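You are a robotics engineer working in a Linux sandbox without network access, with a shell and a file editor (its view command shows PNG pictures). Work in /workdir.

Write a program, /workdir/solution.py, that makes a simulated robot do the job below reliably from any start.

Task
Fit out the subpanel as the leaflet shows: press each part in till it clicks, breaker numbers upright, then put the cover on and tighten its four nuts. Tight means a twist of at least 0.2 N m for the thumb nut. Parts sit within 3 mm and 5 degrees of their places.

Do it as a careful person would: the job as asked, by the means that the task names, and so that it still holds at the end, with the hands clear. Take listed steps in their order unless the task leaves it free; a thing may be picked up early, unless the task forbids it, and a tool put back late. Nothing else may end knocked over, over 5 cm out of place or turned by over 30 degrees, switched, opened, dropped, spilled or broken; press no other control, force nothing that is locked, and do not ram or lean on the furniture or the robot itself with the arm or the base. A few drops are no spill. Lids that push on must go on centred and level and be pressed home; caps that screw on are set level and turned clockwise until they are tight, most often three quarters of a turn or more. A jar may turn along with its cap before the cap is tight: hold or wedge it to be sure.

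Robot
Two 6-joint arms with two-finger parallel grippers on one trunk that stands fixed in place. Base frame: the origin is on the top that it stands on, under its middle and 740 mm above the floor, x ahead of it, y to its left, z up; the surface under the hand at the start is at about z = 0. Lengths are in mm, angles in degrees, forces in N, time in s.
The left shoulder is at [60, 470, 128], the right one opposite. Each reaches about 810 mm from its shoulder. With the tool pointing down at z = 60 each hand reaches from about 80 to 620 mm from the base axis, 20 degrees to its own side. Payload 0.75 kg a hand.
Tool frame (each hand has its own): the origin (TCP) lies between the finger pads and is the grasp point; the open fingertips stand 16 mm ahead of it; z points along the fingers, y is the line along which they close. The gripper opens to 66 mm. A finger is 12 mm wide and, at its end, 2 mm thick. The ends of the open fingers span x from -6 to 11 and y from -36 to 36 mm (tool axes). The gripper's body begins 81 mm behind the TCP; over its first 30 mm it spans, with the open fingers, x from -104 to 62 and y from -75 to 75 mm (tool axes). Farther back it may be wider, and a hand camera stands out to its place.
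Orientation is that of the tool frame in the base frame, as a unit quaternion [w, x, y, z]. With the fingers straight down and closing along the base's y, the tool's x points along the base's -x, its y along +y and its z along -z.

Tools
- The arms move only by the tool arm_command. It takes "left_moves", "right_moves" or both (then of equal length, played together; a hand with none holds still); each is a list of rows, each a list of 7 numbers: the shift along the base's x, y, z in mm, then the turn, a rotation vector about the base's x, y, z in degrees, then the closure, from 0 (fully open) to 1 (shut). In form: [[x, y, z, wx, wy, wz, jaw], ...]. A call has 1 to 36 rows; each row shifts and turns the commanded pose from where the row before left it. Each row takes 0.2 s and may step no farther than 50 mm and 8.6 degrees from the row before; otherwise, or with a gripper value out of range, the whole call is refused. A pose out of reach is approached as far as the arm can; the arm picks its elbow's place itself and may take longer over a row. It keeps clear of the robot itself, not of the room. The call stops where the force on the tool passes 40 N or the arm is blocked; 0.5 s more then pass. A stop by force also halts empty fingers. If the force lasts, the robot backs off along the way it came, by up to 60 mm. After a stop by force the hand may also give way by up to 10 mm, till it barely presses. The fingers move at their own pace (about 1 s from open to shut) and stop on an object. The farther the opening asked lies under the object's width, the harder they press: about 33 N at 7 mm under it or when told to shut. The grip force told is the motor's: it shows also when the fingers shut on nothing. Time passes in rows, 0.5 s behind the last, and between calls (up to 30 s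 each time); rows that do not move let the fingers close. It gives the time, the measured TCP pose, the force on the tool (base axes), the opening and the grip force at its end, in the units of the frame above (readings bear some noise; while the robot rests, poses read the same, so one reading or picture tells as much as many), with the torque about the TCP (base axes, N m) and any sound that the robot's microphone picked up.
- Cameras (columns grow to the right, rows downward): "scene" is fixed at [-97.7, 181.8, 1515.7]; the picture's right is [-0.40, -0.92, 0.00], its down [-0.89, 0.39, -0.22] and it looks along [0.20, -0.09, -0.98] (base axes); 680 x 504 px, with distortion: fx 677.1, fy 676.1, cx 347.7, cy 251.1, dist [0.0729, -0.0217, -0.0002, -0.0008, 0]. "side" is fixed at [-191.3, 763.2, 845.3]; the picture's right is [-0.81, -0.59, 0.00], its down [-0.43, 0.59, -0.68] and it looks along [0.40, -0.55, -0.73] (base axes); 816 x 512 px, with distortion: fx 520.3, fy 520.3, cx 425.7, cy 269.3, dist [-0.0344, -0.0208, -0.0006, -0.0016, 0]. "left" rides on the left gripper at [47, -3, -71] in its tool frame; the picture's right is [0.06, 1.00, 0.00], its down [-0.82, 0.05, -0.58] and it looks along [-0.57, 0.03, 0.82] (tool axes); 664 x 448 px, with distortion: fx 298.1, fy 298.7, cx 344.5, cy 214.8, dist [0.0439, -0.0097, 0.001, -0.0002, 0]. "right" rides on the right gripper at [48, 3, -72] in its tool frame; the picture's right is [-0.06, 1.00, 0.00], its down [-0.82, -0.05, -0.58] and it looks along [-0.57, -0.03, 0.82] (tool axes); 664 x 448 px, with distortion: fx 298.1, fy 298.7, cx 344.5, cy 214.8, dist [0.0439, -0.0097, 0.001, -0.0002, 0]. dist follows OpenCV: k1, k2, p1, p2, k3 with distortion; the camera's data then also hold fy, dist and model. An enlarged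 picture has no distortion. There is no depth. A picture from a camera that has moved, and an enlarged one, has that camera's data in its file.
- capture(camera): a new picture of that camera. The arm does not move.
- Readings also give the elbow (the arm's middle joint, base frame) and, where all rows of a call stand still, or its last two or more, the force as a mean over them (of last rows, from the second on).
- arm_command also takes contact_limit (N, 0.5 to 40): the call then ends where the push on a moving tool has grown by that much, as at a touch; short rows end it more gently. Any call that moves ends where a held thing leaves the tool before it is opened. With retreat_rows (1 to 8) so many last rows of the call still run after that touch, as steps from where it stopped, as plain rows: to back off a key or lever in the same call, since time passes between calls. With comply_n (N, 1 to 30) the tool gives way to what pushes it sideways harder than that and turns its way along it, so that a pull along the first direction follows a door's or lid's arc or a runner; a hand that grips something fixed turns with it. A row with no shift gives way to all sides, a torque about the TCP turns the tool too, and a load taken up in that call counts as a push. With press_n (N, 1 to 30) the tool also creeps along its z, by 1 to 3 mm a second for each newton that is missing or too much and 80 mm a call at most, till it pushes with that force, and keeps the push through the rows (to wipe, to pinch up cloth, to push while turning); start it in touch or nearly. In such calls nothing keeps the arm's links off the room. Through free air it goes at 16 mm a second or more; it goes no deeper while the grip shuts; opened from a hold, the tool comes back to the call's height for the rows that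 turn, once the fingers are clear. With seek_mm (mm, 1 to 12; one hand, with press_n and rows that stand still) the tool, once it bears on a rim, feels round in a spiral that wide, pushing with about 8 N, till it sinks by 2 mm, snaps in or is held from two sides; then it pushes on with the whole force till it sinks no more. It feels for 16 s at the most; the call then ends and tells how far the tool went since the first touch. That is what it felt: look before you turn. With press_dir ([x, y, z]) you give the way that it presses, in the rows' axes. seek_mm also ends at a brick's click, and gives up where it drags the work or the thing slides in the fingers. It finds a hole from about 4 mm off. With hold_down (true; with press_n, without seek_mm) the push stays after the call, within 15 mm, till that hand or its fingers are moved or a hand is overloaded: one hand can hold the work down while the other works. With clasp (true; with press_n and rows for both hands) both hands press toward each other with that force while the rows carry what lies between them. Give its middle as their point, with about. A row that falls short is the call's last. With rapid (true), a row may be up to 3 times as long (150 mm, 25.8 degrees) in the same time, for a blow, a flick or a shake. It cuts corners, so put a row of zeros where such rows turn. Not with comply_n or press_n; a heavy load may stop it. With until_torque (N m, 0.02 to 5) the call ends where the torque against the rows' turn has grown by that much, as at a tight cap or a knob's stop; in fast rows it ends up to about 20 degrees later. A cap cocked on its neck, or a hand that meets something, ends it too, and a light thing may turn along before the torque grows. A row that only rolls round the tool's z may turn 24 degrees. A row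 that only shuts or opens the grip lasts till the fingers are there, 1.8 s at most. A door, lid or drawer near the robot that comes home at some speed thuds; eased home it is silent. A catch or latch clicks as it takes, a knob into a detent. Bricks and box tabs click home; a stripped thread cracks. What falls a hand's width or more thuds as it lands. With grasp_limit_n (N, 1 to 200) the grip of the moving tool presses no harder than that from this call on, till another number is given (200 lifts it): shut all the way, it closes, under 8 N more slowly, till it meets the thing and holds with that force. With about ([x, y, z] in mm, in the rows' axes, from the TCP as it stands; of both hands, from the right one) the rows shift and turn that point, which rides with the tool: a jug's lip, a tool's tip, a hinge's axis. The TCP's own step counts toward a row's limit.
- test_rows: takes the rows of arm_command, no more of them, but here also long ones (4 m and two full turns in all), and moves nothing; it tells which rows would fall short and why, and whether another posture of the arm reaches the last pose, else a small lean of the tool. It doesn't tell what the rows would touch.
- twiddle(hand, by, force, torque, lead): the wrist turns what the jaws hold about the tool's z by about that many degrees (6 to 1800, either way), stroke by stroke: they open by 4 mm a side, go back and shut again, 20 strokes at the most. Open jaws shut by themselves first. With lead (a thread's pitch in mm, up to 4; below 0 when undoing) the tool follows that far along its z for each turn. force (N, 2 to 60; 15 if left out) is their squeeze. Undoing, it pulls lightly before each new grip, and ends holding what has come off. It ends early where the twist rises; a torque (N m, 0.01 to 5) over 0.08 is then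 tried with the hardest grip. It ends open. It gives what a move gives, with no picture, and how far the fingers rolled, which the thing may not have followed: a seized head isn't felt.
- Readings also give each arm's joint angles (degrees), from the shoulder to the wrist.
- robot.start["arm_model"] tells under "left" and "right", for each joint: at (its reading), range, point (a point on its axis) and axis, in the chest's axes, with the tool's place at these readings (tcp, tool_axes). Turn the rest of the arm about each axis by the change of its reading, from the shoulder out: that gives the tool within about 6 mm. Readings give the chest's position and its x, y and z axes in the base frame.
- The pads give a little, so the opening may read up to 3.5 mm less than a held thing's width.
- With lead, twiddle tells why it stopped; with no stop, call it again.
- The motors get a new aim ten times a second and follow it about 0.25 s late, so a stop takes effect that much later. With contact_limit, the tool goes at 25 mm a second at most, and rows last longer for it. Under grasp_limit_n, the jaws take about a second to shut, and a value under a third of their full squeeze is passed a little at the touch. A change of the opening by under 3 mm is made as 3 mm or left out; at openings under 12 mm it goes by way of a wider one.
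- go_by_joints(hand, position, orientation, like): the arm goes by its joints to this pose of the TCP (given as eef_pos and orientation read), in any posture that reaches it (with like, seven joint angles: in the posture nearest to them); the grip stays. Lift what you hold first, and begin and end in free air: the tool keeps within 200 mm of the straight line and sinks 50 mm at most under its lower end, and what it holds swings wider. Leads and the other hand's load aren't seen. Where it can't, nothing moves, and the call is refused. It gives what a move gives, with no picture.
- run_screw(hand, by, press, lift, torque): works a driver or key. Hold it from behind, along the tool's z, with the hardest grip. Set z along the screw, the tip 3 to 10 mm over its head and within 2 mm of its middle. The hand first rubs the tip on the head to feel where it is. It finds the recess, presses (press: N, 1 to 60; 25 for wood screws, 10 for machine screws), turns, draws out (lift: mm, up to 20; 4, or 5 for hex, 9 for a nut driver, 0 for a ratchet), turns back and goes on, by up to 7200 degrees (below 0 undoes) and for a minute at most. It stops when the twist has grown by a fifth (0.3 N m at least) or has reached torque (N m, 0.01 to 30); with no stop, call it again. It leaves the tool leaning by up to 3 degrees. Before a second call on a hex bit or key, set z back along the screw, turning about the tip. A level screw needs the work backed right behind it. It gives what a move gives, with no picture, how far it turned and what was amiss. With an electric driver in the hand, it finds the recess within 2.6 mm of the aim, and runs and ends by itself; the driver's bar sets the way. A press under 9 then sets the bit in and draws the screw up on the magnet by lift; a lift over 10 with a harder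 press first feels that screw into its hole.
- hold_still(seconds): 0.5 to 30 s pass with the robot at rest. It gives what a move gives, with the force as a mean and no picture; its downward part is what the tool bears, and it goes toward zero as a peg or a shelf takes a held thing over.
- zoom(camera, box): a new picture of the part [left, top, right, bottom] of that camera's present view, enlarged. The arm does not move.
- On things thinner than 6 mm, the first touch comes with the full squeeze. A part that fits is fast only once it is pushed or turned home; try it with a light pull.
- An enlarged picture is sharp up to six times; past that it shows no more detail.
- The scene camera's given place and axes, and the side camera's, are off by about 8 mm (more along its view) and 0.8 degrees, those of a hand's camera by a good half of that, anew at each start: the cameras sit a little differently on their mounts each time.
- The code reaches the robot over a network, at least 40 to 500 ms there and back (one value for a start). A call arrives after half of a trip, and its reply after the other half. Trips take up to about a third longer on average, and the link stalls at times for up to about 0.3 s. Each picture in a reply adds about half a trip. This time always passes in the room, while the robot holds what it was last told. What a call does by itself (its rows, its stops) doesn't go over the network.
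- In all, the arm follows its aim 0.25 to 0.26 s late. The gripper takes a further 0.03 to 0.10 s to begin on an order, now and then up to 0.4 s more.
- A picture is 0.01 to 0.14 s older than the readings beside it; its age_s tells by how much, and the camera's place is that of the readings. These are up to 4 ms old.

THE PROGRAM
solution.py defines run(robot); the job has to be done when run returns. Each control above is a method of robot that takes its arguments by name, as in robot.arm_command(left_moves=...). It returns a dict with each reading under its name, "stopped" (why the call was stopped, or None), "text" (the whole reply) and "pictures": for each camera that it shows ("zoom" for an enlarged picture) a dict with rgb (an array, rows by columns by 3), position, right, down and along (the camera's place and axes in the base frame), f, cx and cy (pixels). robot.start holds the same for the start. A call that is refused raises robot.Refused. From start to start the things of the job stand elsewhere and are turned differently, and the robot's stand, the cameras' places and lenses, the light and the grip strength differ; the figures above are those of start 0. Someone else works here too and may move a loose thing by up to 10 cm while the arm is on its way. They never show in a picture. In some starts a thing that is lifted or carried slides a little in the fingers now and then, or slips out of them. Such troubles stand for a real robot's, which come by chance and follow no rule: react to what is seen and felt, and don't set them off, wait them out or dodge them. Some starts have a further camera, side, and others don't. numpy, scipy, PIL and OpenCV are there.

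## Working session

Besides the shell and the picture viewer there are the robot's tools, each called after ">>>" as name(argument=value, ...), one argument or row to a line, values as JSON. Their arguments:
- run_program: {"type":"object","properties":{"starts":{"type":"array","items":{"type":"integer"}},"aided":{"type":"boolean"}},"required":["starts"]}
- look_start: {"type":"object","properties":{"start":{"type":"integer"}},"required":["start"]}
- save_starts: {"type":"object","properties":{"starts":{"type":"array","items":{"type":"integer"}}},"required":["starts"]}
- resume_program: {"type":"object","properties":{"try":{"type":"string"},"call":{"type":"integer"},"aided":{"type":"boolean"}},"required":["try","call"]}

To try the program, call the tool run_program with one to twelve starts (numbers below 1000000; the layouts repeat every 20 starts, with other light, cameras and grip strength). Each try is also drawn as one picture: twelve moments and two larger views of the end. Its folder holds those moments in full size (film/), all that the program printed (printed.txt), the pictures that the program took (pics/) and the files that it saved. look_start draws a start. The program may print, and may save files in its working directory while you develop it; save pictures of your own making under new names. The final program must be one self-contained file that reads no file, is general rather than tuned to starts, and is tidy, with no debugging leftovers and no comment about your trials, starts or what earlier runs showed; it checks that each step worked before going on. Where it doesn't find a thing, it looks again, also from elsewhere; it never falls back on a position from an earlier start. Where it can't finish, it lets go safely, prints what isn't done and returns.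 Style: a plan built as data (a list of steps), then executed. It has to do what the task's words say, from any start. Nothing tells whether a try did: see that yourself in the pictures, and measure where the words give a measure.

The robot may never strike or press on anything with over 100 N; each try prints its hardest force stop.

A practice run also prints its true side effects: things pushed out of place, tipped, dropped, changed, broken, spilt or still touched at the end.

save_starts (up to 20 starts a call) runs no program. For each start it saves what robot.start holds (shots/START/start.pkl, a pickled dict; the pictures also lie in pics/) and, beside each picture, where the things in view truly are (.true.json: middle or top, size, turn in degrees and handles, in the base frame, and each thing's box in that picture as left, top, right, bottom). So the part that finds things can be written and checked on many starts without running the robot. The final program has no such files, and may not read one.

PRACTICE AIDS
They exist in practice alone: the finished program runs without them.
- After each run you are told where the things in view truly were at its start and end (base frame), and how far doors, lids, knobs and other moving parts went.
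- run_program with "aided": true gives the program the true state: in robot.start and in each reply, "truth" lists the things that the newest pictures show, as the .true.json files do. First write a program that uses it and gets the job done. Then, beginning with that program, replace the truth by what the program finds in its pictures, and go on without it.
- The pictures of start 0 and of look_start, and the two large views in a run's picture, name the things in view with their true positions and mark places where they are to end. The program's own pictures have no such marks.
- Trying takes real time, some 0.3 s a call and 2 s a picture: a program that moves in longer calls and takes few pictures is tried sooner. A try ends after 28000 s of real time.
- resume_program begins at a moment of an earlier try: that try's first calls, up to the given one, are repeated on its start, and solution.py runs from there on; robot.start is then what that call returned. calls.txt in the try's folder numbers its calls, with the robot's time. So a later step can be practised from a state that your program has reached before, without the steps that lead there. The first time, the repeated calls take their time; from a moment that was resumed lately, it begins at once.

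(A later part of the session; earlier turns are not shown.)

```bash
cd /workdir; sed -n 1,330p src/f_job.py
```

```text
# ---------------------------------------------------------------- the job

CRUISE = 185.0
TIGHT = 0.27  # N m
STOCK = {COVER: 1, LEAFLET: 1, DOUBLE_BREAKER: 1, RED_BREAKER: 3, BLUE_BREAKER: 2, YELLOW_BREAKER: 1,
         GROUND_BAR: 1, BUSHING: 3, LUG_COVER: 2, NEUTRAL_BAR: 1, NUT: 4}
VIEWPOINTS = [(-20, 60, 210, -30, (0, 0)), (-60, 110, 140, -80, (0, 8)), (20, 100, 130, -130, (10, 0)),
              (10, 60, 150, -175, (-10, -8)), (-20, 30, 130, -90, (-12, 0)), (-70, 60, 135, -20, (10, 10)),
              (-10, 30, 140, 30, (0, -10))]  # over the panel, for the left hand: x, y, z, turn, lean


@dataclass
class Load:
    """A thing in a hand."""
    thing: Thing
    hold: Hold
    held: np.ndarray  # its pose in the tool's frame
    bias: np.ndarray = field(default_factory=lambda: np.eye(4))  # how far off the camera's fit of that pose lies
    score: float = 0.0  # of that fit
    aside: tuple = (0, 0)  # the offset from its seat that it is aimed at
    rims: list = field(default_factory=list)  # and those at which it did not go in

    @property
    def arm(self):
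        return self.hold.arm

    @property
    def pose(self):
        return self.arm.tool @ self.held

    @property
    def point(self):
        return self.held[:3, 3]

    @property
    def offset(self):
        """The offset from its seat at which it is now likeliest to go in."""
        spots = np.mgrid[-4:4.1:0.25, -4:4.1:0.25].reshape(2, -1).T
        chances = [1 - 0.45 * np.exp(-((spots - rim) ** 2).sum(1) / 2) for rim in self.rims]
        return spots[np.prod([np.exp(-((spots - self.aside) ** 2).sum(1) / 4), *chances], axis=0).argmax()]

    def tool_for(self, place, *shift):
        return shifted(place @ inv(self.held), *(shift or (0, 0, 0)))

    def seen(self, picture, others, spread):
        """The thing's pose in the tool's frame as the picture has it, and the share of its edges seen. spread is
        along and about the pads' own axes: across, along the closing line and down."""
        closing, down = self.hold.grasp[:3, 1], -self.hold.pose[2, :3]
        pads = pose(apply(self.hold.grasp, PADS), square([np.cross(closing, down), closing, down]))
        T, score = measure([picture], self.thing.kind, self.pose @ self.bias, spread, others, (14, 10, 6, 4, 3, 2), pads)
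        return inv(self.arm.tool) @ T, score


class Job:
    def __init__(self, robot):
        self.robot, self.arms = robot, [Arm(robot, "left"), Arm(robot, "right")]
        self.things, self.panel, self.load = [], None, None
        self.placed, self.misses, self.clicks_before = {}, [], 0
        self.scene_fix, self.first_pictures, self.first_scene = np.eye(4), [], []
        columns = [(*arm.chain.shoulder[:2], radius, 0, top, BLACK, 0) for arm in self.arms
                   for radius, top in ((108, 22), (68, 200))]
        mast = np.array([(x - 0.34 * (z - 110), y, z) for z in (110, 600) for y in (-45, 45) for x in (-45, 45)])
        columns += [(0, 0, 54, 0, 58, GREY, 0), (0, 0, 45, 0, 135, BLACK, 0)]
        self.frame = [(Shape([(mast, BLACK, 0)], columns, 10), np.eye(4))]

    def scene(self, but=None):
        return [(thing.kind.shape, thing.pose) for thing in self.things if thing is not but and not thing.lost]

    def loose(self, *kinds):
        return [thing for thing in self.things if thing.kind in kinds and not thing.fitted and not thing.lost]

    def ways(self, thing):
        return Ways(thing, self.arms, self.scene(thing) + self.frame, self.misses)

    def park(self, arm, far=False):
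        spot = level(60, 730 * arm.sign, 90 * arm.sign, 330) if far else level(330, 500 * arm.sign, 0, 280)
        arm.travel(spot @ DOWN, 280)

    def use(self, arm):
        for other in self.arms:
            if other is not arm and other.sign * other.tool[1, 3] < 400:
                self.park(other)

    # -------- getting ready

    def overview(self):
        """The scene camera's whole view and enlarged parts of it, with the arms out of the way."""
        for arm in self.arms:
            arm.jaw = OPEN
            self.park(arm)
            self.park(arm, far=True)
        whole = Picture(self.robot.capture(camera="scene")["pictures"]["scene"])
        points = whole.pixels(np.array([(x, y, 30) for x, y in product(*np.linspace(*TABLE, 20).T)]))
        pictures, size = [whole], whole.size / 2.6
        for corner in np.mgrid[0:1:3j, 0:1:3j].reshape(2, -1).T * (whole.size - size):
            if (np.abs(points - corner - size / 2) < 0.4 * size).all(1).any():
                reply = self.robot.zoom(camera="scene", box=np.r_[corner, corner + size].round().astype(int).tolist())
                pictures.append(Picture(reply["pictures"]["zoom"]))
        for picture in pictures:
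            picture.place = self.scene_fix @ picture.place
        for arm in self.arms:
            self.park(arm)
        return pictures

    def align_scene(self, pictures):
        """Corrects the scene camera's given place so that it sees the panel where the hands do."""
        picture, true = best_view(pictures, PANEL, self.panel.pose), self.panel.pose
        T = sweep(picture, PANEL.shape, true, 0.035 * picture.focal[0], rolls=(-1.5, 0, 1.5))
        T, score, _ = fit([picture], PANEL.shape, T, (8, 8, 12, 0.8, 0.8, 0.8), pivot=inv(true) @ pose(picture.eye), prior=true)
        LOG("align", score, six(true @ inv(T)))  #DBG
        if score > 0.4:
            self.scene_fix = true @ inv(T) @ self.scene_fix
            for picture in pictures:
                picture.place = true @ inv(T) @ picture.place

    def view_panel(self, arm, reach):
        """A view of the panel for calibrating the arm, or None."""
        picture, others = arm.look(), self.scene(self.panel)
        T = sweep(picture, PANEL.shape, self.panel.pose, reach, others, (-6, -3, 0, 3, 6))
        T, score, covariance = fit([picture], PANEL.shape, T, (20, 20, 20, 5, 5, 5), others, (16, 12, 8, 5, 3, 2))
        LOG("view", arm.side, round(score, 2), six(T))  #DBG
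        return (arm, arm.q, inv(picture.place) @ T, covariance) if score > 0.5 else None

    def get_ready(self):
        """Finds the panel, calibrates both arms and their cameras on it, and takes stock of the parts."""
        backdrops, views = {}, []
        for arm in self.arms:
            arm.reset(shifted(arm.tool, 0, 0, 20))
            arm.travel(level(300, 380 * arm.sign, 0, 260) @ DOWN, 260)
            backdrops[arm] = [self.robot.start["pictures"][arm.side]["rgb"], arm.look().rgb]
        pictures = self.overview()
        self.things = [Thing(PANEL, T, True) for score, T in find(pictures, PANEL) if score > 0.2]
        if not self.things:
            raise Failed("the panel is not in sight")
        self.panel = self.things[0]
        for arm in self.arms:
            for x, y, z, yaw, lean in VIEWPOINTS:
                place = level(x, y * arm.sign, yaw * arm.sign, z) @ pose(rotation=turn(lean[0] * arm.sign, lean[1], 0))
                arm.travel(arm.leaned(self.panel.pose @ place @ DOWN), 0)
                if arm in backdrops:
                    arm.find_mount(backdrops.pop(arm))
                first = not any(view[0] is arm for view in views)
                views += filter(None, [self.view_panel(arm, 90 if first else 45)])
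                if first and views:
                    self.panel.pose = calibrate(self.arms, views, self.panel.pose)
            if sum(view[0] is arm for view in views) < 4:
                raise Failed(f"the {arm.side} camera does not show the panel well enough")
            self.panel.pose = calibrate(self.arms, views, self.panel.pose)
            self.park(arm)
        self.align_scene(pictures)
        self.take_stock(pictures)

    def take_stock(self, pictures):
        """Finds the things on the table, the plainest first. A part that does not show is noted as lost."""
        missing = dict(STOCK)
        for least, kind in product((0.45, 0.15), STOCK):
            found = find(pictures, kind, self.scene(), missing[kind]) if missing[kind] else []
            LOG("stock", kind.name, [(round(float(s), 2), six(T)[[0, 1, 5]].round(1).tolist()) for s, T in found]) if found else 0  #DBG
            found = [Thing(kind, T, kind is LEAFLET) for score, T in found if score > least]
            self.things += found
            missing[kind] -= len(found)
        self.things += [Thing(kind, self.panel.pose, lost=True)
                        for kind in STOCK if kind is not LEAFLET for _ in range(missing[kind])]
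        self.first_pictures, self.first_scene = pictures, self.scene() + self.frame

    # -------- finding things again

    def close_views(self, point, others, radius=0, most=3):
        """Pictures of a point among these other things, from different sides, by the nearer hand."""
        arm, views = min(self.arms, key=lambda arm: np.linalg.norm(arm.chain.shoulder - point)), {}
        ahead = np.degrees(np.arctan2(*(point - arm.chain.shoulder)[1::-1]))
        back = np.array([-25, 0, max(105, 135 - point[2], radius)])
        for yaw, lean in product(range(-120, 121, 30), ((0, 0), (0, 20), (0, -20), (20, 0), (-20, 0))):
            view = arm.leaned(level(*point[:2], ahead + yaw, point[2]) @ DOWN @ pose(rotation=turn(*lean, 0)) @ pose(-back), back)
            view = shifted(view, 0, 0, max(120 - view[2, 3], 0))
            eye = (view @ arm.mount)[:3, 3]
            if yaw not in views and trace(others, eye, unit(point - eye)[None])[0] > np.linalg.norm(point - eye) - 8 \
                    and arm.joints(view) is not None and room(view, OPEN, others) > 12:
                views[yaw] = view
        self.use(arm)
        arm.jaw, views, pictures = OPEN, list(views.values()), []
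        for i in np.linspace(0, len(views) - 1, min(most, len(views))).round().astype(int):
            arm.travel(views[i], 260 if point[0] < 170 else 0 if pictures else CRUISE)  # higher up, the mast leans away
            pictures.append(arm.look())
        return pictures

    def inspect(self, thing, place):
        """Looks closely whether a thing lies near the place; if so, notes its pose."""
        kind, others = thing.kind, self.scene(thing) + self.frame
        pictures = self.close_views(place, others, kind.shape.radius)
        T = identify(pictures, kind, place, others) if pictures else None
        thing.lost = T is None
        if not thing.lost:
            thing.pose = T
            thing.pose = level(*apply(T, (0, 0, kind.grip))[:2], yaw_of(T)) if thing.stands else T
            LOG("found", thing.middle, T[:3, 2], T[:3, 0], thing.stands)  #DBG
        return not thing.lost

    def leads(self, thing, pictures):
        """The places where a lost thing may be, the likeliest first."""
        def strange(surveys, most):
            patches = sorted((patch for survey in surveys for patch in survey.strangers(kind)), key=lambda patch: -patch[0])
            fresh = (place for _, place in patches if all(np.linalg.norm(place - other) > kind.shape.radius for other in tried))
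            for place in islice(fresh, most):
                tried.append(place)
                LOG("lead", kind.name, place)  #DBG
                yield place

        kind, scene, tried = thing.kind, self.scene() + self.frame, []
        yield from strange([Survey(picture, scene, earlier, self.first_scene)
                            for picture, earlier in zip(pictures[1:], self.first_pictures[1:])], 3)
        yield thing.middle
        yield from (apply(T, kind.shape.centre) for score, T in find(pictures, kind, self.scene(), 2) if score > 0.1)
        spots = np.mgrid[90:600:160, -560:600:160, 80:81].reshape(3, -1).T
        for spot in sorted(spots, key=lambda spot: np.linalg.norm(spot - thing.middle)):
            yield from strange([Survey(picture, scene) for picture in self.close_views(spot, scene, most=2)], 1)

    def look_again(self, needed):
        """Checks that the loose things are where they were, and searches for those that are not."""
        pictures = self.overview()
        surveys = {picture: Survey(picture, self.scene() + self.frame, earlier, self.first_scene)
                   for picture, earlier in zip(pictures, self.first_pictures)}
        for thing in self.things:
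            if not thing.fitted and not thing.lost:
                thing.lost = not surveys[best_view(pictures, thing.kind, thing.pose)].confirms(thing.kind, thing.pose)
        LOG("lost", [thing.kind.name for thing in self.wanted(needed)])  #DBG
        for thing in sorted(self.wanted(needed), key=lambda thing: -thing.kind.shape.radius):
            found = any(self.inspect(thing, place) for place in self.leads(thing, pictures))
            thing.searches = 0 if found else thing.searches + 1

    def wanted(self, needed):
        """The lost things that are worth a search: each once, and twice more if no other of the needed kind is left."""
        more = 0 if self.loose(needed) else 2
        return [thing for thing in self.things if thing.lost and thing.searches <= more * (thing.kind is needed)]

    def stand_up(self, thing):
        """Takes a thing from where it has fallen and stands it upright on a free place, in as many carries as that takes."""
        carried = False
        for _ in range(7):
            ways = self.ways(thing)
            holds = carried and ways.righting(thing.pose, True) or ways.righting(thing.pose) or ways.righting(thing.pose, slack=7)
            if holds:
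                LOG("righting", thing.kind.name, holds[0].arm.side, [(round(h.cost, 1), fallen(h.pose), h.width, h.slack, h.tool[:3, 3].round(), h.tool[:3, 2]) for h in holds])  #DBG
                self.put_down(self.pick(thing, holds[0]), holds[1].pose)
            else:
                self.make_room(thing)
            if not self.inspect(thing, thing.middle):
                raise Failed(f"the {thing.kind.name} is not where it was left")
            carried = bool(holds)
            if carried and thing.stands:
                return
        raise Failed(f"the {thing.kind.name} does not stand up")

    def make_room(self, thing):
        """Moves the nearest loose neighbour of a thing away."""
        apart = {other: other.kind.shape.distance(apply(inv(other.pose) @ thing.pose, thing.kind.shape.points))
                 for other in self.loose(*STOCK) if other is not thing and other.kind is not COVER}
        for other in sorted(apart, key=apart.get):
            if apart[other] < 45 and (holds := self.ways(other).righting(other.pose)):
                LOG("making room", other.kind.name, other.middle)  #DBG
                return self.put_down(self.pick(other, holds[0]), holds[1].pose)
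        thing.lost = True
        raise Failed(f"the fingers can't get at the {thing.kind.name}")

    def tidy_up(self, needed):
        """Finds what is lost and stands up what has fallen. The cover is taken as it lies."""
        if self.wanted(needed):
            self.look_again(needed)
        fell = [thing for thing in self.things if not (thing.fitted or thing.lost or thing.stands or thing.kind is COVER)]
        for thing in sorted(fell, key=lambda thing: -thing.middle[2]):
            self.stand_up(thing)

    # -------- picking and putting down

    def spot(self, arm, thing):
        """Measures a thing that is to be picked with the hand's camera."""
        picture, kind, others, old = arm.look(), thing.kind, self.scene(thing), thing.pose
        spread = (8, 8, 0.7, 0.3, 0.3, 8 if kind.period or fallen(old) == 1 else 0.01)
        T, score = measure([picture], kind, old, spread, others, (18, 12, 8, 5, 3, 2))
        if score < 0.6:
            T, score = max((T, score), measure([picture], kind, slid(picture, kind, old, 15, others), spread, others,
                                               (12, 8, 5, 3, 2, 2)), key=lambda trial: trial[1])
        LOG("spot", kind.name, score, hue_match(picture, kind, T, others), gap(old, T))  #DBG
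        if score < 0.4:
            found = matches([picture], kind, thing.middle, others + self.frame)
            T = next((T for _, T in found if not differ(kind, T, old)), None)
        if T is None:
            thing.lost = True
            raise Failed(f"the {kind.name} is not where it was")
        thing.take_place(T)

    def pick(self, thing, hold):
        """Looks at a thing from close by and closes the fingers on it."""
        kind, arm, back = thing.kind, hold.arm, max(60, 115 - hold.tool[2, 3])
        self.use(arm)
        arm.jaw, thing.pose = OPEN, hold.pose
        view = arm.leaned(hold.tool @ pose((0, 0, -back)))
        points = apply(view, hand_points(OPEN))
        view = shifted(view, 0, 0, max(Relief(self.scene(), points, 24).lift(points) + 15, 0))
        arm.travel(shifted(view, 0, 0, 15), CRUISE)
        arm.reset(view)
        self.spot(arm, thing)
        goal = thing.pose @ hold.grasp
        arm.jaw, ready = hold.opening, goal @ pose((0, 0, -24))
        if goal[2, 2] > -0.97:
            arm.glide(shifted(ready, 0, 0, 16), self.scene())
        arm.slide(ready)
        arm.settle(ready, (2, 2, 5, 2, 2, 2), (0, 0, TIP), 3)
        stopped = arm.slide(goal @ pose((0, 0, -1)), speed=10, free=False)
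        if not (stopped or arm.tool[2, 3] > goal[2, 3] + 5 and arm.force[2] > 5):
            arm.settle(goal, (1.5, 1.5, 1.5, 2, 2, 2), (0, 0, TIP), 3)
            arm.grip(0)
        LOG("gripped", kind.name, arm.opening, six(inv(goal) @ arm.tool))  #DBG
        if arm.jaw or not -4.5 < arm.opening - hold.width < 3:
            self.misses.append(hold.tool)
            thing.lost = True
            raise Failed(f"the fingers missed the {kind.name}")
        arm.holding = arm.opening
        self.load = load = Load(thing, hold, inv(arm.tool) @ thing.pose)
        picture, others = arm.look(), self.scene(thing)
        load.held[1, 3] = inv(hold.grasp)[1, 3]
        before = load.held  #DBG
        standing, score = load.seen(picture, others, (1.5, 0.3, 0.05, 0.05, 0.05, 1 if kind.period else 0.01))
        load.held = standing if score > 0.4 else load.held
        loose, load.score = load.seen(picture, others, self.play(kind))
        load.bias = inv(load.held) @ loose if load.score > 0.4 else load.bias
        LOG("standing", load.score, six(inv(before) @ load.held), six(load.bias))  #DBG
        return load
```

```bash
cd /workdir; sed -n 330,640p src/f_job.py
```

```text
        return load

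    @staticmethod
    def play(kind):
        """How far a thing may slide and turn between the pads."""
        return 3, 0.3, 3, 1, 6, 1 if kind.period else 0.01

    def check_load(self, load):
        """Looks whether the thing has slid in the fingers."""
        seen, score = load.seen(load.arm.look(), self.scene(load.thing), self.play(load.thing.kind))
        held, points = seen @ inv(load.bias), load.thing.kind.shape.points
        moved = np.linalg.norm(apply(held, points) - apply(load.held, points), axis=1).max()
        LOG("hold", load.thing.kind.name, score, moved, six(inv(load.held) @ held))  #DBG
        if score > 0.45 and moved > np.interp(min(score, load.score), (0.6, 0.8), (3.6, 1.2)):
            load.held = held

    def carry(self, load, place, height):
        """Takes a load to this height over the place."""
        shape = load.thing.kind.shape
        load.arm.glide(load.tool_for(place, 0, 0, height), self.scene(load.thing),
                       [apply(load.held, shape.points[::3]), apply(load.held, shape.skin[0])])
        self.check_load(load)

    def put_down(self, load, place):
        arm, thing, points = load.arm, load.thing, load.thing.kind.shape.points
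        self.carry(load, place, 20)
        for height, speed in ((7, 10), (-2, 5)):
            arm.slide(load.tool_for(place, 0, 0, height), speed=speed, free=False)
        height = apply(load.pose, points)[:, 2].min()
        LOG("put", six(load.pose), height, arm.force)  #DBG
        if height > 1.5:
            arm.push(3, apply(load.held, thing.kind.shape.centre))
            height = apply(load.pose, points)[:, 2].min()
        arm.push(0, load.point)
        if height > 12:
            self.misses.append(load.tool_for(place))
            raise Failed(f"something lies where the {thing.kind.name} was to be put")
        thing.pose = place
        thing.take_place(load.pose)
        arm.grip(load.hold.width + 12)
        self.load = None
        arm.rise(45, speed=20)

    def let_go(self):
        """Puts down what a hand still holds and takes both hands up."""
        for _ in range(3):
            try:
                load = self.load
                if load and load.arm.holding:
                    load.arm.push(0, load.point)
                    load.arm.rise(25, speed=10, free=False)
                    ways = self.ways(load.thing)
                    tilts = sorted(stances(load.hold.grasp), key=lambda stance: (stance[1], abs(stance[0])))
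                    ends = (end for tilt, _ in tilts for end in ways.landings(load.hold, tilt))
                    self.put_down(load, next(ends, load.hold).pose)
                    load.thing.lost = True
                elif load:
                    load.thing.pose, load.thing.lost, self.load = load.pose, True, None
                for arm in self.arms:
                    if arm.tool[2, 3] < CRUISE - 5:
                        arm.push(0, (0, 0, 0))
                        arm.grip(max(arm.jaw, arm.opening + 10))
                    if arm.tool[2, 3] < CRUISE - 5 or not arm.aim_known:
                        arm.rise(max(CRUISE - arm.tool[2, 3], 10), speed=20, free=False)
                return
            except Failed as reason:
                print(f"while letting go: {reason}")

    def fetch(self, kind, seat):
        """Takes a thing of the kind into a hand that reaches the seat; returns it and the pose that it is to have."""
        things = self.loose(kind)
        if not things:
            raise Failed(f"no {kind.name} in sight")
        for _ in range(4):
            hop = route([self.ways(thing) for thing in things], seat)
            if not hop:
                self.stand_up(things[0])
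                continue
            thing, start, end, last = hop
            LOG("route", kind.name, start.arm.side, last, "tilt", np.degrees(np.arccos(-0.99999 * start.tool[2, 2])), start.cost, end.cost, six(start.pose)[[0, 1, 5]], six(end.pose)[[0, 1, 5]])  #DBG
            load = self.pick(thing, start)
            if last:
                return load, end.pose
            self.put_down(load, end.pose)
            things = [thing]
        raise Failed(f"the {kind.name} can't be brought to its place")

    # -------- fitting

    def carry_out(self, step):
        self.tidy_up(step.kind)
        step.action(self, step)
        self.press_home(step)
        self.clicks_before = sum(arm.clicks for arm in self.arms)

    def clicked(self, kind):
        """Whether in this step a part of the kind has clicked, if it is one that does, and none has stayed popped out."""
        return sum(arm.clicks for arm in self.arms) >= self.clicks_before + (kind.top > 0)

    def bring(self, step):
        """Brings a thing into the step's seat; returns the load and that seat."""
        load, seat = self.fetch(step.kind, self.panel.pose @ step.seat)
        self.carry(load, shifted(seat, *step.beside, 0), step.kind.entry + 20)
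        if any(step.beside):
            load.aside = np.sign(step.beside)
            load.arm.slide(load.tool_for(seat, *step.beside, step.kind.entry + 11), speed=10)
        self.lower_in(load, seat)
        return load, seat

    def leave(self, step, load, seat):
        load.thing.pose, load.thing.fitted = seat, True
        self.load, self.placed[step] = None, load

    def lower_in(self, load, seat):
        """Lowers a load into its seat. If it comes to sit on a rim, tries again round about."""
        arm, kind = load.arm, load.thing.kind
        within = (0.8, 0.8, 3, 0.6, 0.6, 0.25) if kind is COVER else (0.8, 0.8, 3, 1.2, 1.2, 0.8 if kind.period else 5)
        while len(load.rims) < 22:
            tool, offset = load.tool_for(seat), load.offset
            short = np.abs(gap(tool, arm.placed(arm.needed(tool)))).max()
            if short > 2.5 or room(tool, kind.width + 2, self.scene(load.thing)) < -1:
                raise Failed(f"the {kind.name} has slid too far in the fingers")
            arm.slide(load.tool_for(seat, *offset, kind.entry + 6), speed=8)
            arm.settle(load.tool_for(seat, *offset, kind.entry + 5), within, load.point, 4)
            above = gap(seat, load.pose)[:2]
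            arm.slide(load.tool_for(seat, *offset, kind.entry - 3), speed=4, free=False)
            height = load.pose[2, 3] - seat[2, 3]
            for newtons in (4, 6, 8, 8, 8, 8):
                arm.push(newtons, load.point)
                before, height = height, load.pose[2, 3] - seat[2, 3]
                LOG("lower", newtons, gap(seat, load.pose), arm.force, offset)  #DBG
                if height < 1.5 or before - height < 0.5 and newtons == 8:
                    break
            if kind.top and self.clicked(kind) or height + min(load.bias[2, 3], 0) < kind.sunk:
                return
            load.rims.append(above)
            self.back_out(load, seat)
        raise Failed(f"the {kind.name} does not go into its place")

    def back_out(self, load, seat):
        """Lifts a load off the rim of its seat."""
        x, y, height = gap(seat, load.pose)[:3]
        load.rims.append((x, y))
        load.arm.push(0, load.point)
        load.arm.rise(load.thing.kind.entry + 14 - height, speed=8)
        self.check_load(load)

    def press(self, arm, point, forces, kind):
        """Presses harder and harder till all has clicked or the hand slides down; returns whether anything gave."""
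        start, clicks, gain = arm.tool[2, 3], arm.clicks, 1.0
        for newtons in forces:
            if self.clicked(kind) or arm.tool[2, 3] < start - 4.5:
                break
            stopped = arm.push(gain * newtons, point)
            LOG("press", newtons, gain, arm.tool[2, 3] - start, arm.force, self.clicked(kind))  #DBG
            if stopped:
                break
            gain = np.clip(gain * newtons / max(arm.force[2], 1), 0.75, 1.15)
        slid_down = arm.tool[2, 3] < start - 4.5
        arm.push(0, point)
        return self.clicked(kind) or arm.clicks > clicks or slid_down

    def press_in(self, step):
        """Sets a part in and presses it with the fingers that hold it."""
        if step not in self.placed:
            load, seat = self.bring(step)
            for _ in range(2):
                if self.press(load.arm, load.point, (19, 28, 35), step.kind):
                    break
                self.back_out(load, seat)
                self.lower_in(load, seat)
            self.release(step, load, seat)

    def lay_on(self, step):
        if step not in self.placed:
            self.release(step, *self.bring(step))

    def release(self, step, load, seat):
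        self.leave(step, load, seat)
        load.arm.push(0, load.point)
        load.arm.grip(step.kind.width + 10)
        load.arm.rise(45, speed=15)

    def press_home(self, step):
        """Presses with the fingertips on the step's part and on its neighbours, as long as a click is missing."""
        covered, tips = any(other.kind is COVER for other in self.placed), pose((3.5, 0, TIP))
        apart = {other: np.linalg.norm(gap(step.seat, other.seat)[:2]) for other in self.placed
                 if other.kind.top and other.seat[2, 3] + other.kind.top > RIM * covered}
        near = sorted((other for other in apart if apart[other] < step.kind.shape.radius + 25), key=apart.get)
        for load in (self.placed[other] for other in near[:1] + near if not self.clicked(step.kind)):
            arm, kind = load.arm, load.thing.kind
            on_top = pose(load.thing.pose[:3, 3] + (0, 0, kind.top), (load.thing.pose @ load.hold.grasp)[:3, :3]) @ inv(tips)
            self.use(arm)
            arm.travel(shifted(on_top, 0, 0, 16), 0 if np.linalg.norm(gap(arm.tool, on_top)[:2]) < 20 else CRUISE)
            arm.grip(kind.straddle)
            arm.slide(shifted(on_top, 0, 0, 9), speed=8)
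            arm.settle(shifted(on_top, 0, 0, 8), (1.3, 1.3, 3, 3, 3, 5), tips[:3, 3], 3)
            arm.slide(shifted(on_top, 0, 0, -3), speed=4, free=False)
            self.press(arm, tips[:3, 3], (20, 30, 37, 44), step.kind)
            arm.rise(30, speed=15)
        if step.kind.top and not self.clicked(step.kind):
            self.take_back(step)
            raise Failed(f"the {step.kind.name} did not click")

    def take_back(self, step):
        """Counts a thing that has not taken in its place as loose again."""
        thing = self.placed.pop(step).thing
        thing.fitted, thing.lost = False, True

    # -------- nuts

    def free_spins(self, load, seat):
        """How far the hand can turn about the stud with its hold on the nut: clockwise and the other way."""
        ends, others = [], self.scene(load.thing) + self.frame
        for direction in (-10, 10):
            spin, roll = 0, load.arm.needed(seat @ load.hold.grasp)[5]
            while abs(spin) < 300:
                tools = [seat @ level(0, 0, spin + direction, z) @ load.hold.grasp for z in (0, NUT.entry)]
                readings = [load.arm.joints(tool) for tool in tools]
                if any(q is None or abs(q[5]) > 160 or abs(q[5] - roll) > 40 for q in readings) \
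                        or room(tools[0], NUT.width + 12, others, False) < 3:
                    break
                spin, roll = spin + direction, readings[0][5]
            ends.append(spin)
        return ends

    def swing(self, load, seat, start, end, height, sink=0.0, slow=False, **options):
        """Turns the hand about the stud from one spin to another, with the nut at this height over its seat."""
        shares = np.linspace(0, 1, int(abs(end - start) / 20) + 2)[1:]
        path = [load.arm.needed(seat @ level(0, 0, start + s * (end - start), height - s * sink) @ load.hold.grasp)
                for s in shares]
        return load.arm.follow(path, 20, spin=7.8 if slow or load.hold.grasp[2, 2] > -0.999 else 22, **options)

    def nut_height(self, step):
        """Measures how far over its seat a nut on its stud is."""
        load = self.placed[step]
        arm, seat, picture, others = load.arm, load.thing.pose, load.arm.look(), self.scene(load.thing)
        T, score = max((measure([picture], NUT, shifted(seat, 0, 0, height), (0.4, 0.4, 2, 0.1, 0.1, 0.01), others)
                        for height in (0.5, 3.5, 6.5)), key=lambda trial: trial[1])
        LOG("nut", score, gap(seat, T)[:3], "hand", gap(seat, arm.tool @ inv(load.hold.grasp))[:3])  #DBG
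        if score < 0.35:
            if arm.tool[2, 3] > (seat @ load.hold.grasp)[2, 3] + 20:
                self.take_back(step)
            raise Failed("the thumb nut does not show on its stud")
        return T[2, 3] - seat[2, 3]

    def start_nut(self, step):
        """Sets a nut on its stud and turns it till the thread holds it against a light pull."""
        load, seat = self.bring(step)
        arm = load.arm
        for _ in range(4):
            low = self.free_spins(load, seat)[0]
            arm.push(0, load.point)
            self.swing(load, seat, 0, low, load.pose[2, 3] - seat[2, 3], 1.5, free=False)
            seat, height = seat @ level(0, 0, low), load.pose[2, 3]
            arm.push(2, load.point, (0, 0, 1))
            LOG("pull", load.pose[2, 3] - height, arm.force)  #DBG
            if load.pose[2, 3] < height + 1.2:
                self.leave(step, load, seat)
                return arm.push(0, load.point)
            arm.rise(12, speed=8)
            seat = seat @ level(0, 0, self.free_spins(load, seat)[1] / 2)
            arm.travel(load.tool_for(seat, 0, 0, NUT.entry + 12), 0)
            self.check_load(load)
            self.lower_in(load, seat)
        raise Failed("the thumb nut does not take the thread")

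    def screw_on(self, step):
        """Runs a nut down stroke by stroke. It is tight once it is down and a further stroke soon meets the twist again."""
        at_nut = step not in self.placed
        if at_nut:
            self.start_nut(step)
        load = self.placed[step]
        arm, seat, height, stops = load.arm, load.thing.pose, 7.0, 0
        low, high = self.free_spins(load, seat)
        LOG("spins", low, high)  #DBG
        stroke = min(high - low, 270)
        for count in range(int(3600 / max(stroke, 50))):
            if at_nut:
                arm.grip(NUT.width + 12)
                self.swing(load, seat, high - stroke if count else 0, high, height)
            else:
                above = seat @ level(0, 0, high, 28) @ load.hold.grasp
                self.use(arm)
                arm.jaw = NUT.width + 14
                arm.travel(above, 0 if np.linalg.norm(gap(arm.tool, above)[:2]) < 20 else CRUISE)
                arm.settle(above, (2, 2, 4, 3, 3, 9), (0, 0, TIP), 2)
            if not at_nut or count % round(270 / stroke) == 0:
                height = self.nut_height(step)
            hold = seat @ level(0, 0, high, height) @ load.hold.grasp
            if not at_nut:
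                arm.slide(hold, speed=8)
            arm.settle(hold, (2, 2, 2, 3, 3, 9), (0, 0, TIP), 2)
            arm.grip(0)
            if not -4 < arm.opening - NUT.width < 3:
                raise Failed("the fingers missed the thumb nut")
            sink = np.clip(height, 0, PITCH * stroke / 360)
            stopped = self.swing(load, seat, high, high - stroke, height, sink, height < 2, free=False, until_torque=TIGHT)
            turned = (20 - yaw_of(arm.tool @ inv(hold))) % 360 - 20
            LOG("stroke", count, height, turned, stopped, arm.reply[arm.side + "_moment"], arm.opening)  #DBG
            height, at_nut, stops = height - sink, not stopped, stops + bool(stopped)
            if stopped:
                arm.grip(NUT.width + 14)
                arm.rise(28, speed=12)
                if "torque" in stopped and stops > 1 and turned < 70 and self.nut_height(step) < 2.5:
                    return arm.rise(30)
            if stops == 5:
                break
        raise Failed("the thumb nut does not get tight")
```

```bash
cd /workdir; cat dev/ed.py; cat dev/stub_whole.py; cat dev/harness.py; ls runs | tail -25; cat runs/039_start101/printed.txt | tail -20
```

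```text
def sub(f,a,b,n=1):
    f='/workdir/src/'+f
    s=open(f).read(); assert s.count(a)>=1,(f,a); assert n!=1 or s.count(a)==1,(f,a,s.count(a)); open(f,'w').write(s.replace(a,b))
def between(f,a,b,text):
    f='/workdir/src/'+f
    s=open(f).read(); i=s.index(a); j=s.index(b,i+1) if b else len(s); open(f,'w').write(s[:i]+text+s[j:])
import sys; sys.path.insert(0,'/workdir/dev')
import main, drops
def run(robot):
    main.TRIES[0]=7; main.fresh(robot)
import os; os.environ['OMP_NUM_THREADS']=os.environ['OPENBLAS_NUM_THREADS']='1'
import sys,pickle,time,numpy as np,cv2
cv2.setNumThreads(1)
import sol
np.set_printoptions(precision=2,suppress=True,linewidth=200)
CAP=[4000]; TRUTH=[None]; LOGF=[None]; REC=[None]
def LOG(*a):
    if LOGF[0] is None: LOGF[0]=open('log.txt','a')
    r=REC[0]
    print(f'#{r.n if r else 0}',*[round(float(x),2) if isinstance(x,(float,np.floating)) else x for x in a],file=LOGF[0],flush=True)
sol.LOG=LOG
SKIP=('time_s','left_','right_','chest ','stops so far')
class Rec:
    def __init__(s,robot,n=0): s._r=robot; s.n=n; s.start=robot.start; s.Refused=robot.Refused; REC[0]=s; s.f=open('replies.pkl','ab')
    def __getattr__(s,k):
        f=getattr(s._r,k)
        def call(**a):
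            try: r=f(**a)
            except s.Refused as e: s.n+=1; LOG('REFUSED',k,e); raise
            s.n+=1
            if r.get('time_s',0)>CAP[0]: LOG('TIME CAP'); raise SystemExit
            if r.get('truth'): TRUTH[0]=r['truth']
            extra=[l for l in r['text'].split('\n') if not l.startswith(SKIP) and 'joints allow' not in l] if k not in('capture','zoom') else []
            if extra or r['stopped']: LOG('>>',k,r['stopped'],extra)
            pickle.dump((s.n,k,a,{x:y for x,y in r.items() if x not in('pictures','truth')}),s.f); s.f.flush()
            return r
        return call
KINDS={v.name:v for v in vars(sol).values() if isinstance(v,sol.Kind)}; KINDS.update({'step '+v.name:v for v in sol.PLAN})
SHAPES={id(v.shape):k for k,v in KINDS.items() if isinstance(v,sol.Kind)}; KINDS.update({'shape '+k:KINDS[k].shape for k in SHAPES.values()})
class P(pickle.Pickler):
    def persistent_id(s,o): return 'shape '+SHAPES[id(o)] if id(o) in SHAPES else 'step '+o.name if isinstance(o,sol.Step) else o.name if isinstance(o,sol.Kind) else 'robot' if isinstance(o,Rec) else None
def checkpoint(job,name=None,**extra):
    n=REC[0].n
    with open(f'ck_{n}.pkl','wb') as f: P(f).dump((job,extra))
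    LOG('checkpoint',name)
def restore(path,robot=None):
    rec=Rec(robot,int(path.split('_')[-1][:-4])) if robot else None
    class U(pickle.Unpickler):
        def persistent_load(s,i): return rec if i=='robot' else KINDS[i]
    return U(open(path,'rb')).load()
sol.CHECKPOINT=checkpoint
def replay(job,d,upto):
    f=open(d+'/replies.pkl','rb'); aims={a.side:a.chain.forward(a.aim)[0] for a in job.arms}
    while True:
        try: n,k,args,r=pickle.load(f)
        except EOFError: break
        if n>upto: break
        for arm in job.arms:
            s=arm.side
            if k=='arm_command' and s+'_moves' in args:
                for row in args[s+'_moves']: aims[s]=sol.pose(aims[s][:3,3]+row[:3],sol.turn(row[3:6])@aims[s][:3,:3]); arm.jaw=66*(1-row[6])
                arm.read(r); arm.aim=arm.chain.solve(aims[s],arm.q)
    if REC[0]: REC[0].n=upto
FROM=['/workdir/runs/0[2-9][0-9]*']
def auto_restore(robot):
    import glob
    t=robot.start['time_s']; c=[]
    for f in glob.glob(FROM[0]+'/ck_*.pkl'):
        try:
            job,_=restore(f)
        except Exception: continue
        r=max((a.reply for a in job.arms),key=lambda r:r['time_s'])
        c.append((sum(np.abs(np.subtract(r[s+'_eef_pos'],robot.start[s+'_eef_pos'])).sum() for s in ('left','right'))+.02*abs(r['time_s']-t),f))
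    d,f=min(c); out=restore(f,robot); LOG('restored',f,d); return out
037_start85
037_start86
037_start87
037_start88
037_start89
038_start90
038_start91
038_start92
038_start93
038_start94
038_start95
038_start96
038_start97
038_start98
038_start99
039_start100
039_start101
039_start102
039_start103
039_start104
039_start105
039_start106
039_start107
039_start108
039_start109
  File "<frozen runpy>", line 203, in _run_module_as_main
  File "<frozen runpy>", line 88, in _run_code
  File "solution.py", line 2094, in run
    while undone and attempt(job, undone[0].name, lambda: job.carry_out(undone[0]), 7):
                     ~~~~~~~^^^^^^^^^^^^^^^^^^^^^^^^^^^^^^^^^^^^^^^^^^^^^^^^^^^^^^^^^^
  File "solution.py", line 2083, in attempt
    action()
    ~~~~~~^^
  File "solution.py", line 2094, in <lambda>
    while undone and attempt(job, undone[0].name, lambda: job.carry_out(undone[0]), 7):
                                                          ~~~~~~~~~~~~~^^^^^^^^^^^
  File "solution.py", line 1840, in carry_out
    step.action(self, step)
    ~~~~~~~~~~~^^^^^^^^^^^^
  File "solution.py", line 2031, in screw_on
    if not at_nut or count % round(270 / stroke) == 0:
                                   ~~~~^~~~~~~~
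ZeroDivisionError: division by zero
```

```bash
cd /workdir; cat dev/t_route.py; cat dev/main.py; cat src/build.py; grep -n "NUT = \|^NUT\|STUDS\|^RIM\|^COVER" -A2 src/b_models.py
```

```text
from harness import *
from sol import *
import vis
def build(k):
    class R: start=pickle.load(open(f'/workdir/shots/{k}/start.pkl','rb'))
    job=Job(R); f=f'/tmp/things_{k}.pkl'
    if os.path.exists(f): job.things=restore(f)
    else:
        pics=[Picture(p) for p in vis.survey(k)[0]]
        for kind in (PANEL,LEAFLET): job.things+=[Thing(kind,T,True) for s,T in find(pics,kind,job.scene())]
        for kind,count in STOCK: job.things+=[Thing(kind,T) for s,T in find(pics,kind,job.scene(),count)]
        with open(f,'wb') as o: P(o).dump(job.things)
    job.panel=job.things[0]; return job
if __name__=='__main__':
  for k in map(int,sys.argv[1:]):
    job=build(k); line=f'{k} {job.panel.pose[:2,3].round()}'; t0=time.time()
    for step in PLAN:
        things=[t for t in job.things if t.kind is step.kind and not t.fitted]; seat=job.panel.pose@step.seat; line+=' | '+step.kind.name[:2]
        for _ in range(3):
            hop=route([job.ways(t) for t in things],seat)
            if not hop: line+=' NONE'; break
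            th,a,b,last=hop; th.pose=b.pose; things=[th]
            line+=f' {a.arm.side[0].upper()}{np.degrees(np.arccos(-.99999*a.tool[2,2])):.0f}'+(f'({a.cost+b.cost:.0f})' if a.cost+b.cost>9 else '')
            if last: th.fitted=True; break
    print(line,round(time.time()-t0),flush=True)
from harness import *
from sol import *
from harness import LOG
import traceback
import drops
TRIES=[6]; DROP=set()
GO_ON=[False]
def give_up(job,step):
    if not GO_ON[0]: raise SystemExit
    for t in job.things:
        if not t.fitted and (t.lost or not t.stands): t.fitted=True
def steps(job,first=0,last=99,skip=()):
    for i,step in list(enumerate(PLAN))[first:last]:
        if i in skip: continue
        checkpoint(job,step.name,step=step.name)
        if i in DROP: drops.arm_for(job,step,int(abs(job.panel.pose[0,3])*1000)+i)
        try:
            if not attempt(job,step.name,lambda: job.carry_out(step),TRIES[0]): print('GAVE UP',step.name); LOG('GAVE UP',step.name); give_up(job,step)
        except SystemExit: return
        except Exception: LOG(traceback.format_exc()); print('CRASH at',step.name); return
    checkpoint(job,'end',step='end')
    for arm in job.arms: job.park(arm)
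    print('DONE')
def ready(robot):
    job=Job(Rec(robot)); assert attempt(job,'ready',job.get_ready,2); return job
def fresh(robot,last=99,skip=()):
    steps(ready(robot),0,last,skip)
def resume(robot,n=99,skip=()):
    job,x=auto_restore(robot); i=[s.name for s in PLAN].index(x['step'])
    steps(job,i,i+n,skip)
import glob,sys,os
here=os.path.dirname(os.path.abspath(__file__))
text=''.join(open(f).read() for f in sorted(glob.glob(here+'/[a-z]*_*.py')))
open(here+'/../dev/sol.py','w').write(text+'\n\ndef LOG(*a):\n    pass\n')
if 'final' in sys.argv: open(here+'/../solution.py','w').write(''.join(l for l in text.splitlines(True) if '#DBG' not in l))
8:STUDS = [(-104, 134), (104, -134), (104, 134), (-104, -134)]
9-
10-
--
34:    drums = [(x, y, 3.8, RIM, 81.4, STEEL, 0.5) for x, y in STUDS]
35-    drums += [(x, y, 7.9, FLOOR, 30, STEEL, 1.0) for x, y in LUGS]
36-    drums += [disc(x, y, 11, FLOOR, (85, 70, 48)) for x, y in HOLES]
--
49:    return Shape(blocks, [disc(x, y, 4.4, 2, WOOD) for x, y in STUDS], 4.0)
50-
51-
--
108:COVER = Kind("cover", cover_shape(), 360, 12, 5, handle=42, entry=14.5, pinches=[(0, 12, (42, 0, 13))])
109-BUSHING = Kind("bushing", round_shape(10.7, 9, 16, 22, WHITE, 7.3, 7.3, (85, 85, 85)), 0, 32, 13.5, entry=9,
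110-               top=22, straddle=22, pinches=[(0, 32, (0, 0, 15.5)), (0, 32, (0, 0, 13)), (2, 22, (0, 0, 11))])
--
113:NUT = Kind("thumb nut", round_shape(8.3, 5.3, 12.8, 14.6, BRASS, 4.05, 4.7, (70, 45, 15)), 0, 25.6, 3.5, entry=11.8, sunk=10.1,
114-           pinches=[(0, 25.6, (0, 0, 10)), (0, 25.6, (0, 0, 7)), (2, 14.6, (0, 0, 7.3))])
115-NEUTRAL_BAR, GROUND_BAR = bar("neutral bar", (178, 174, 168)), bar("ground bar", GREEN)
```

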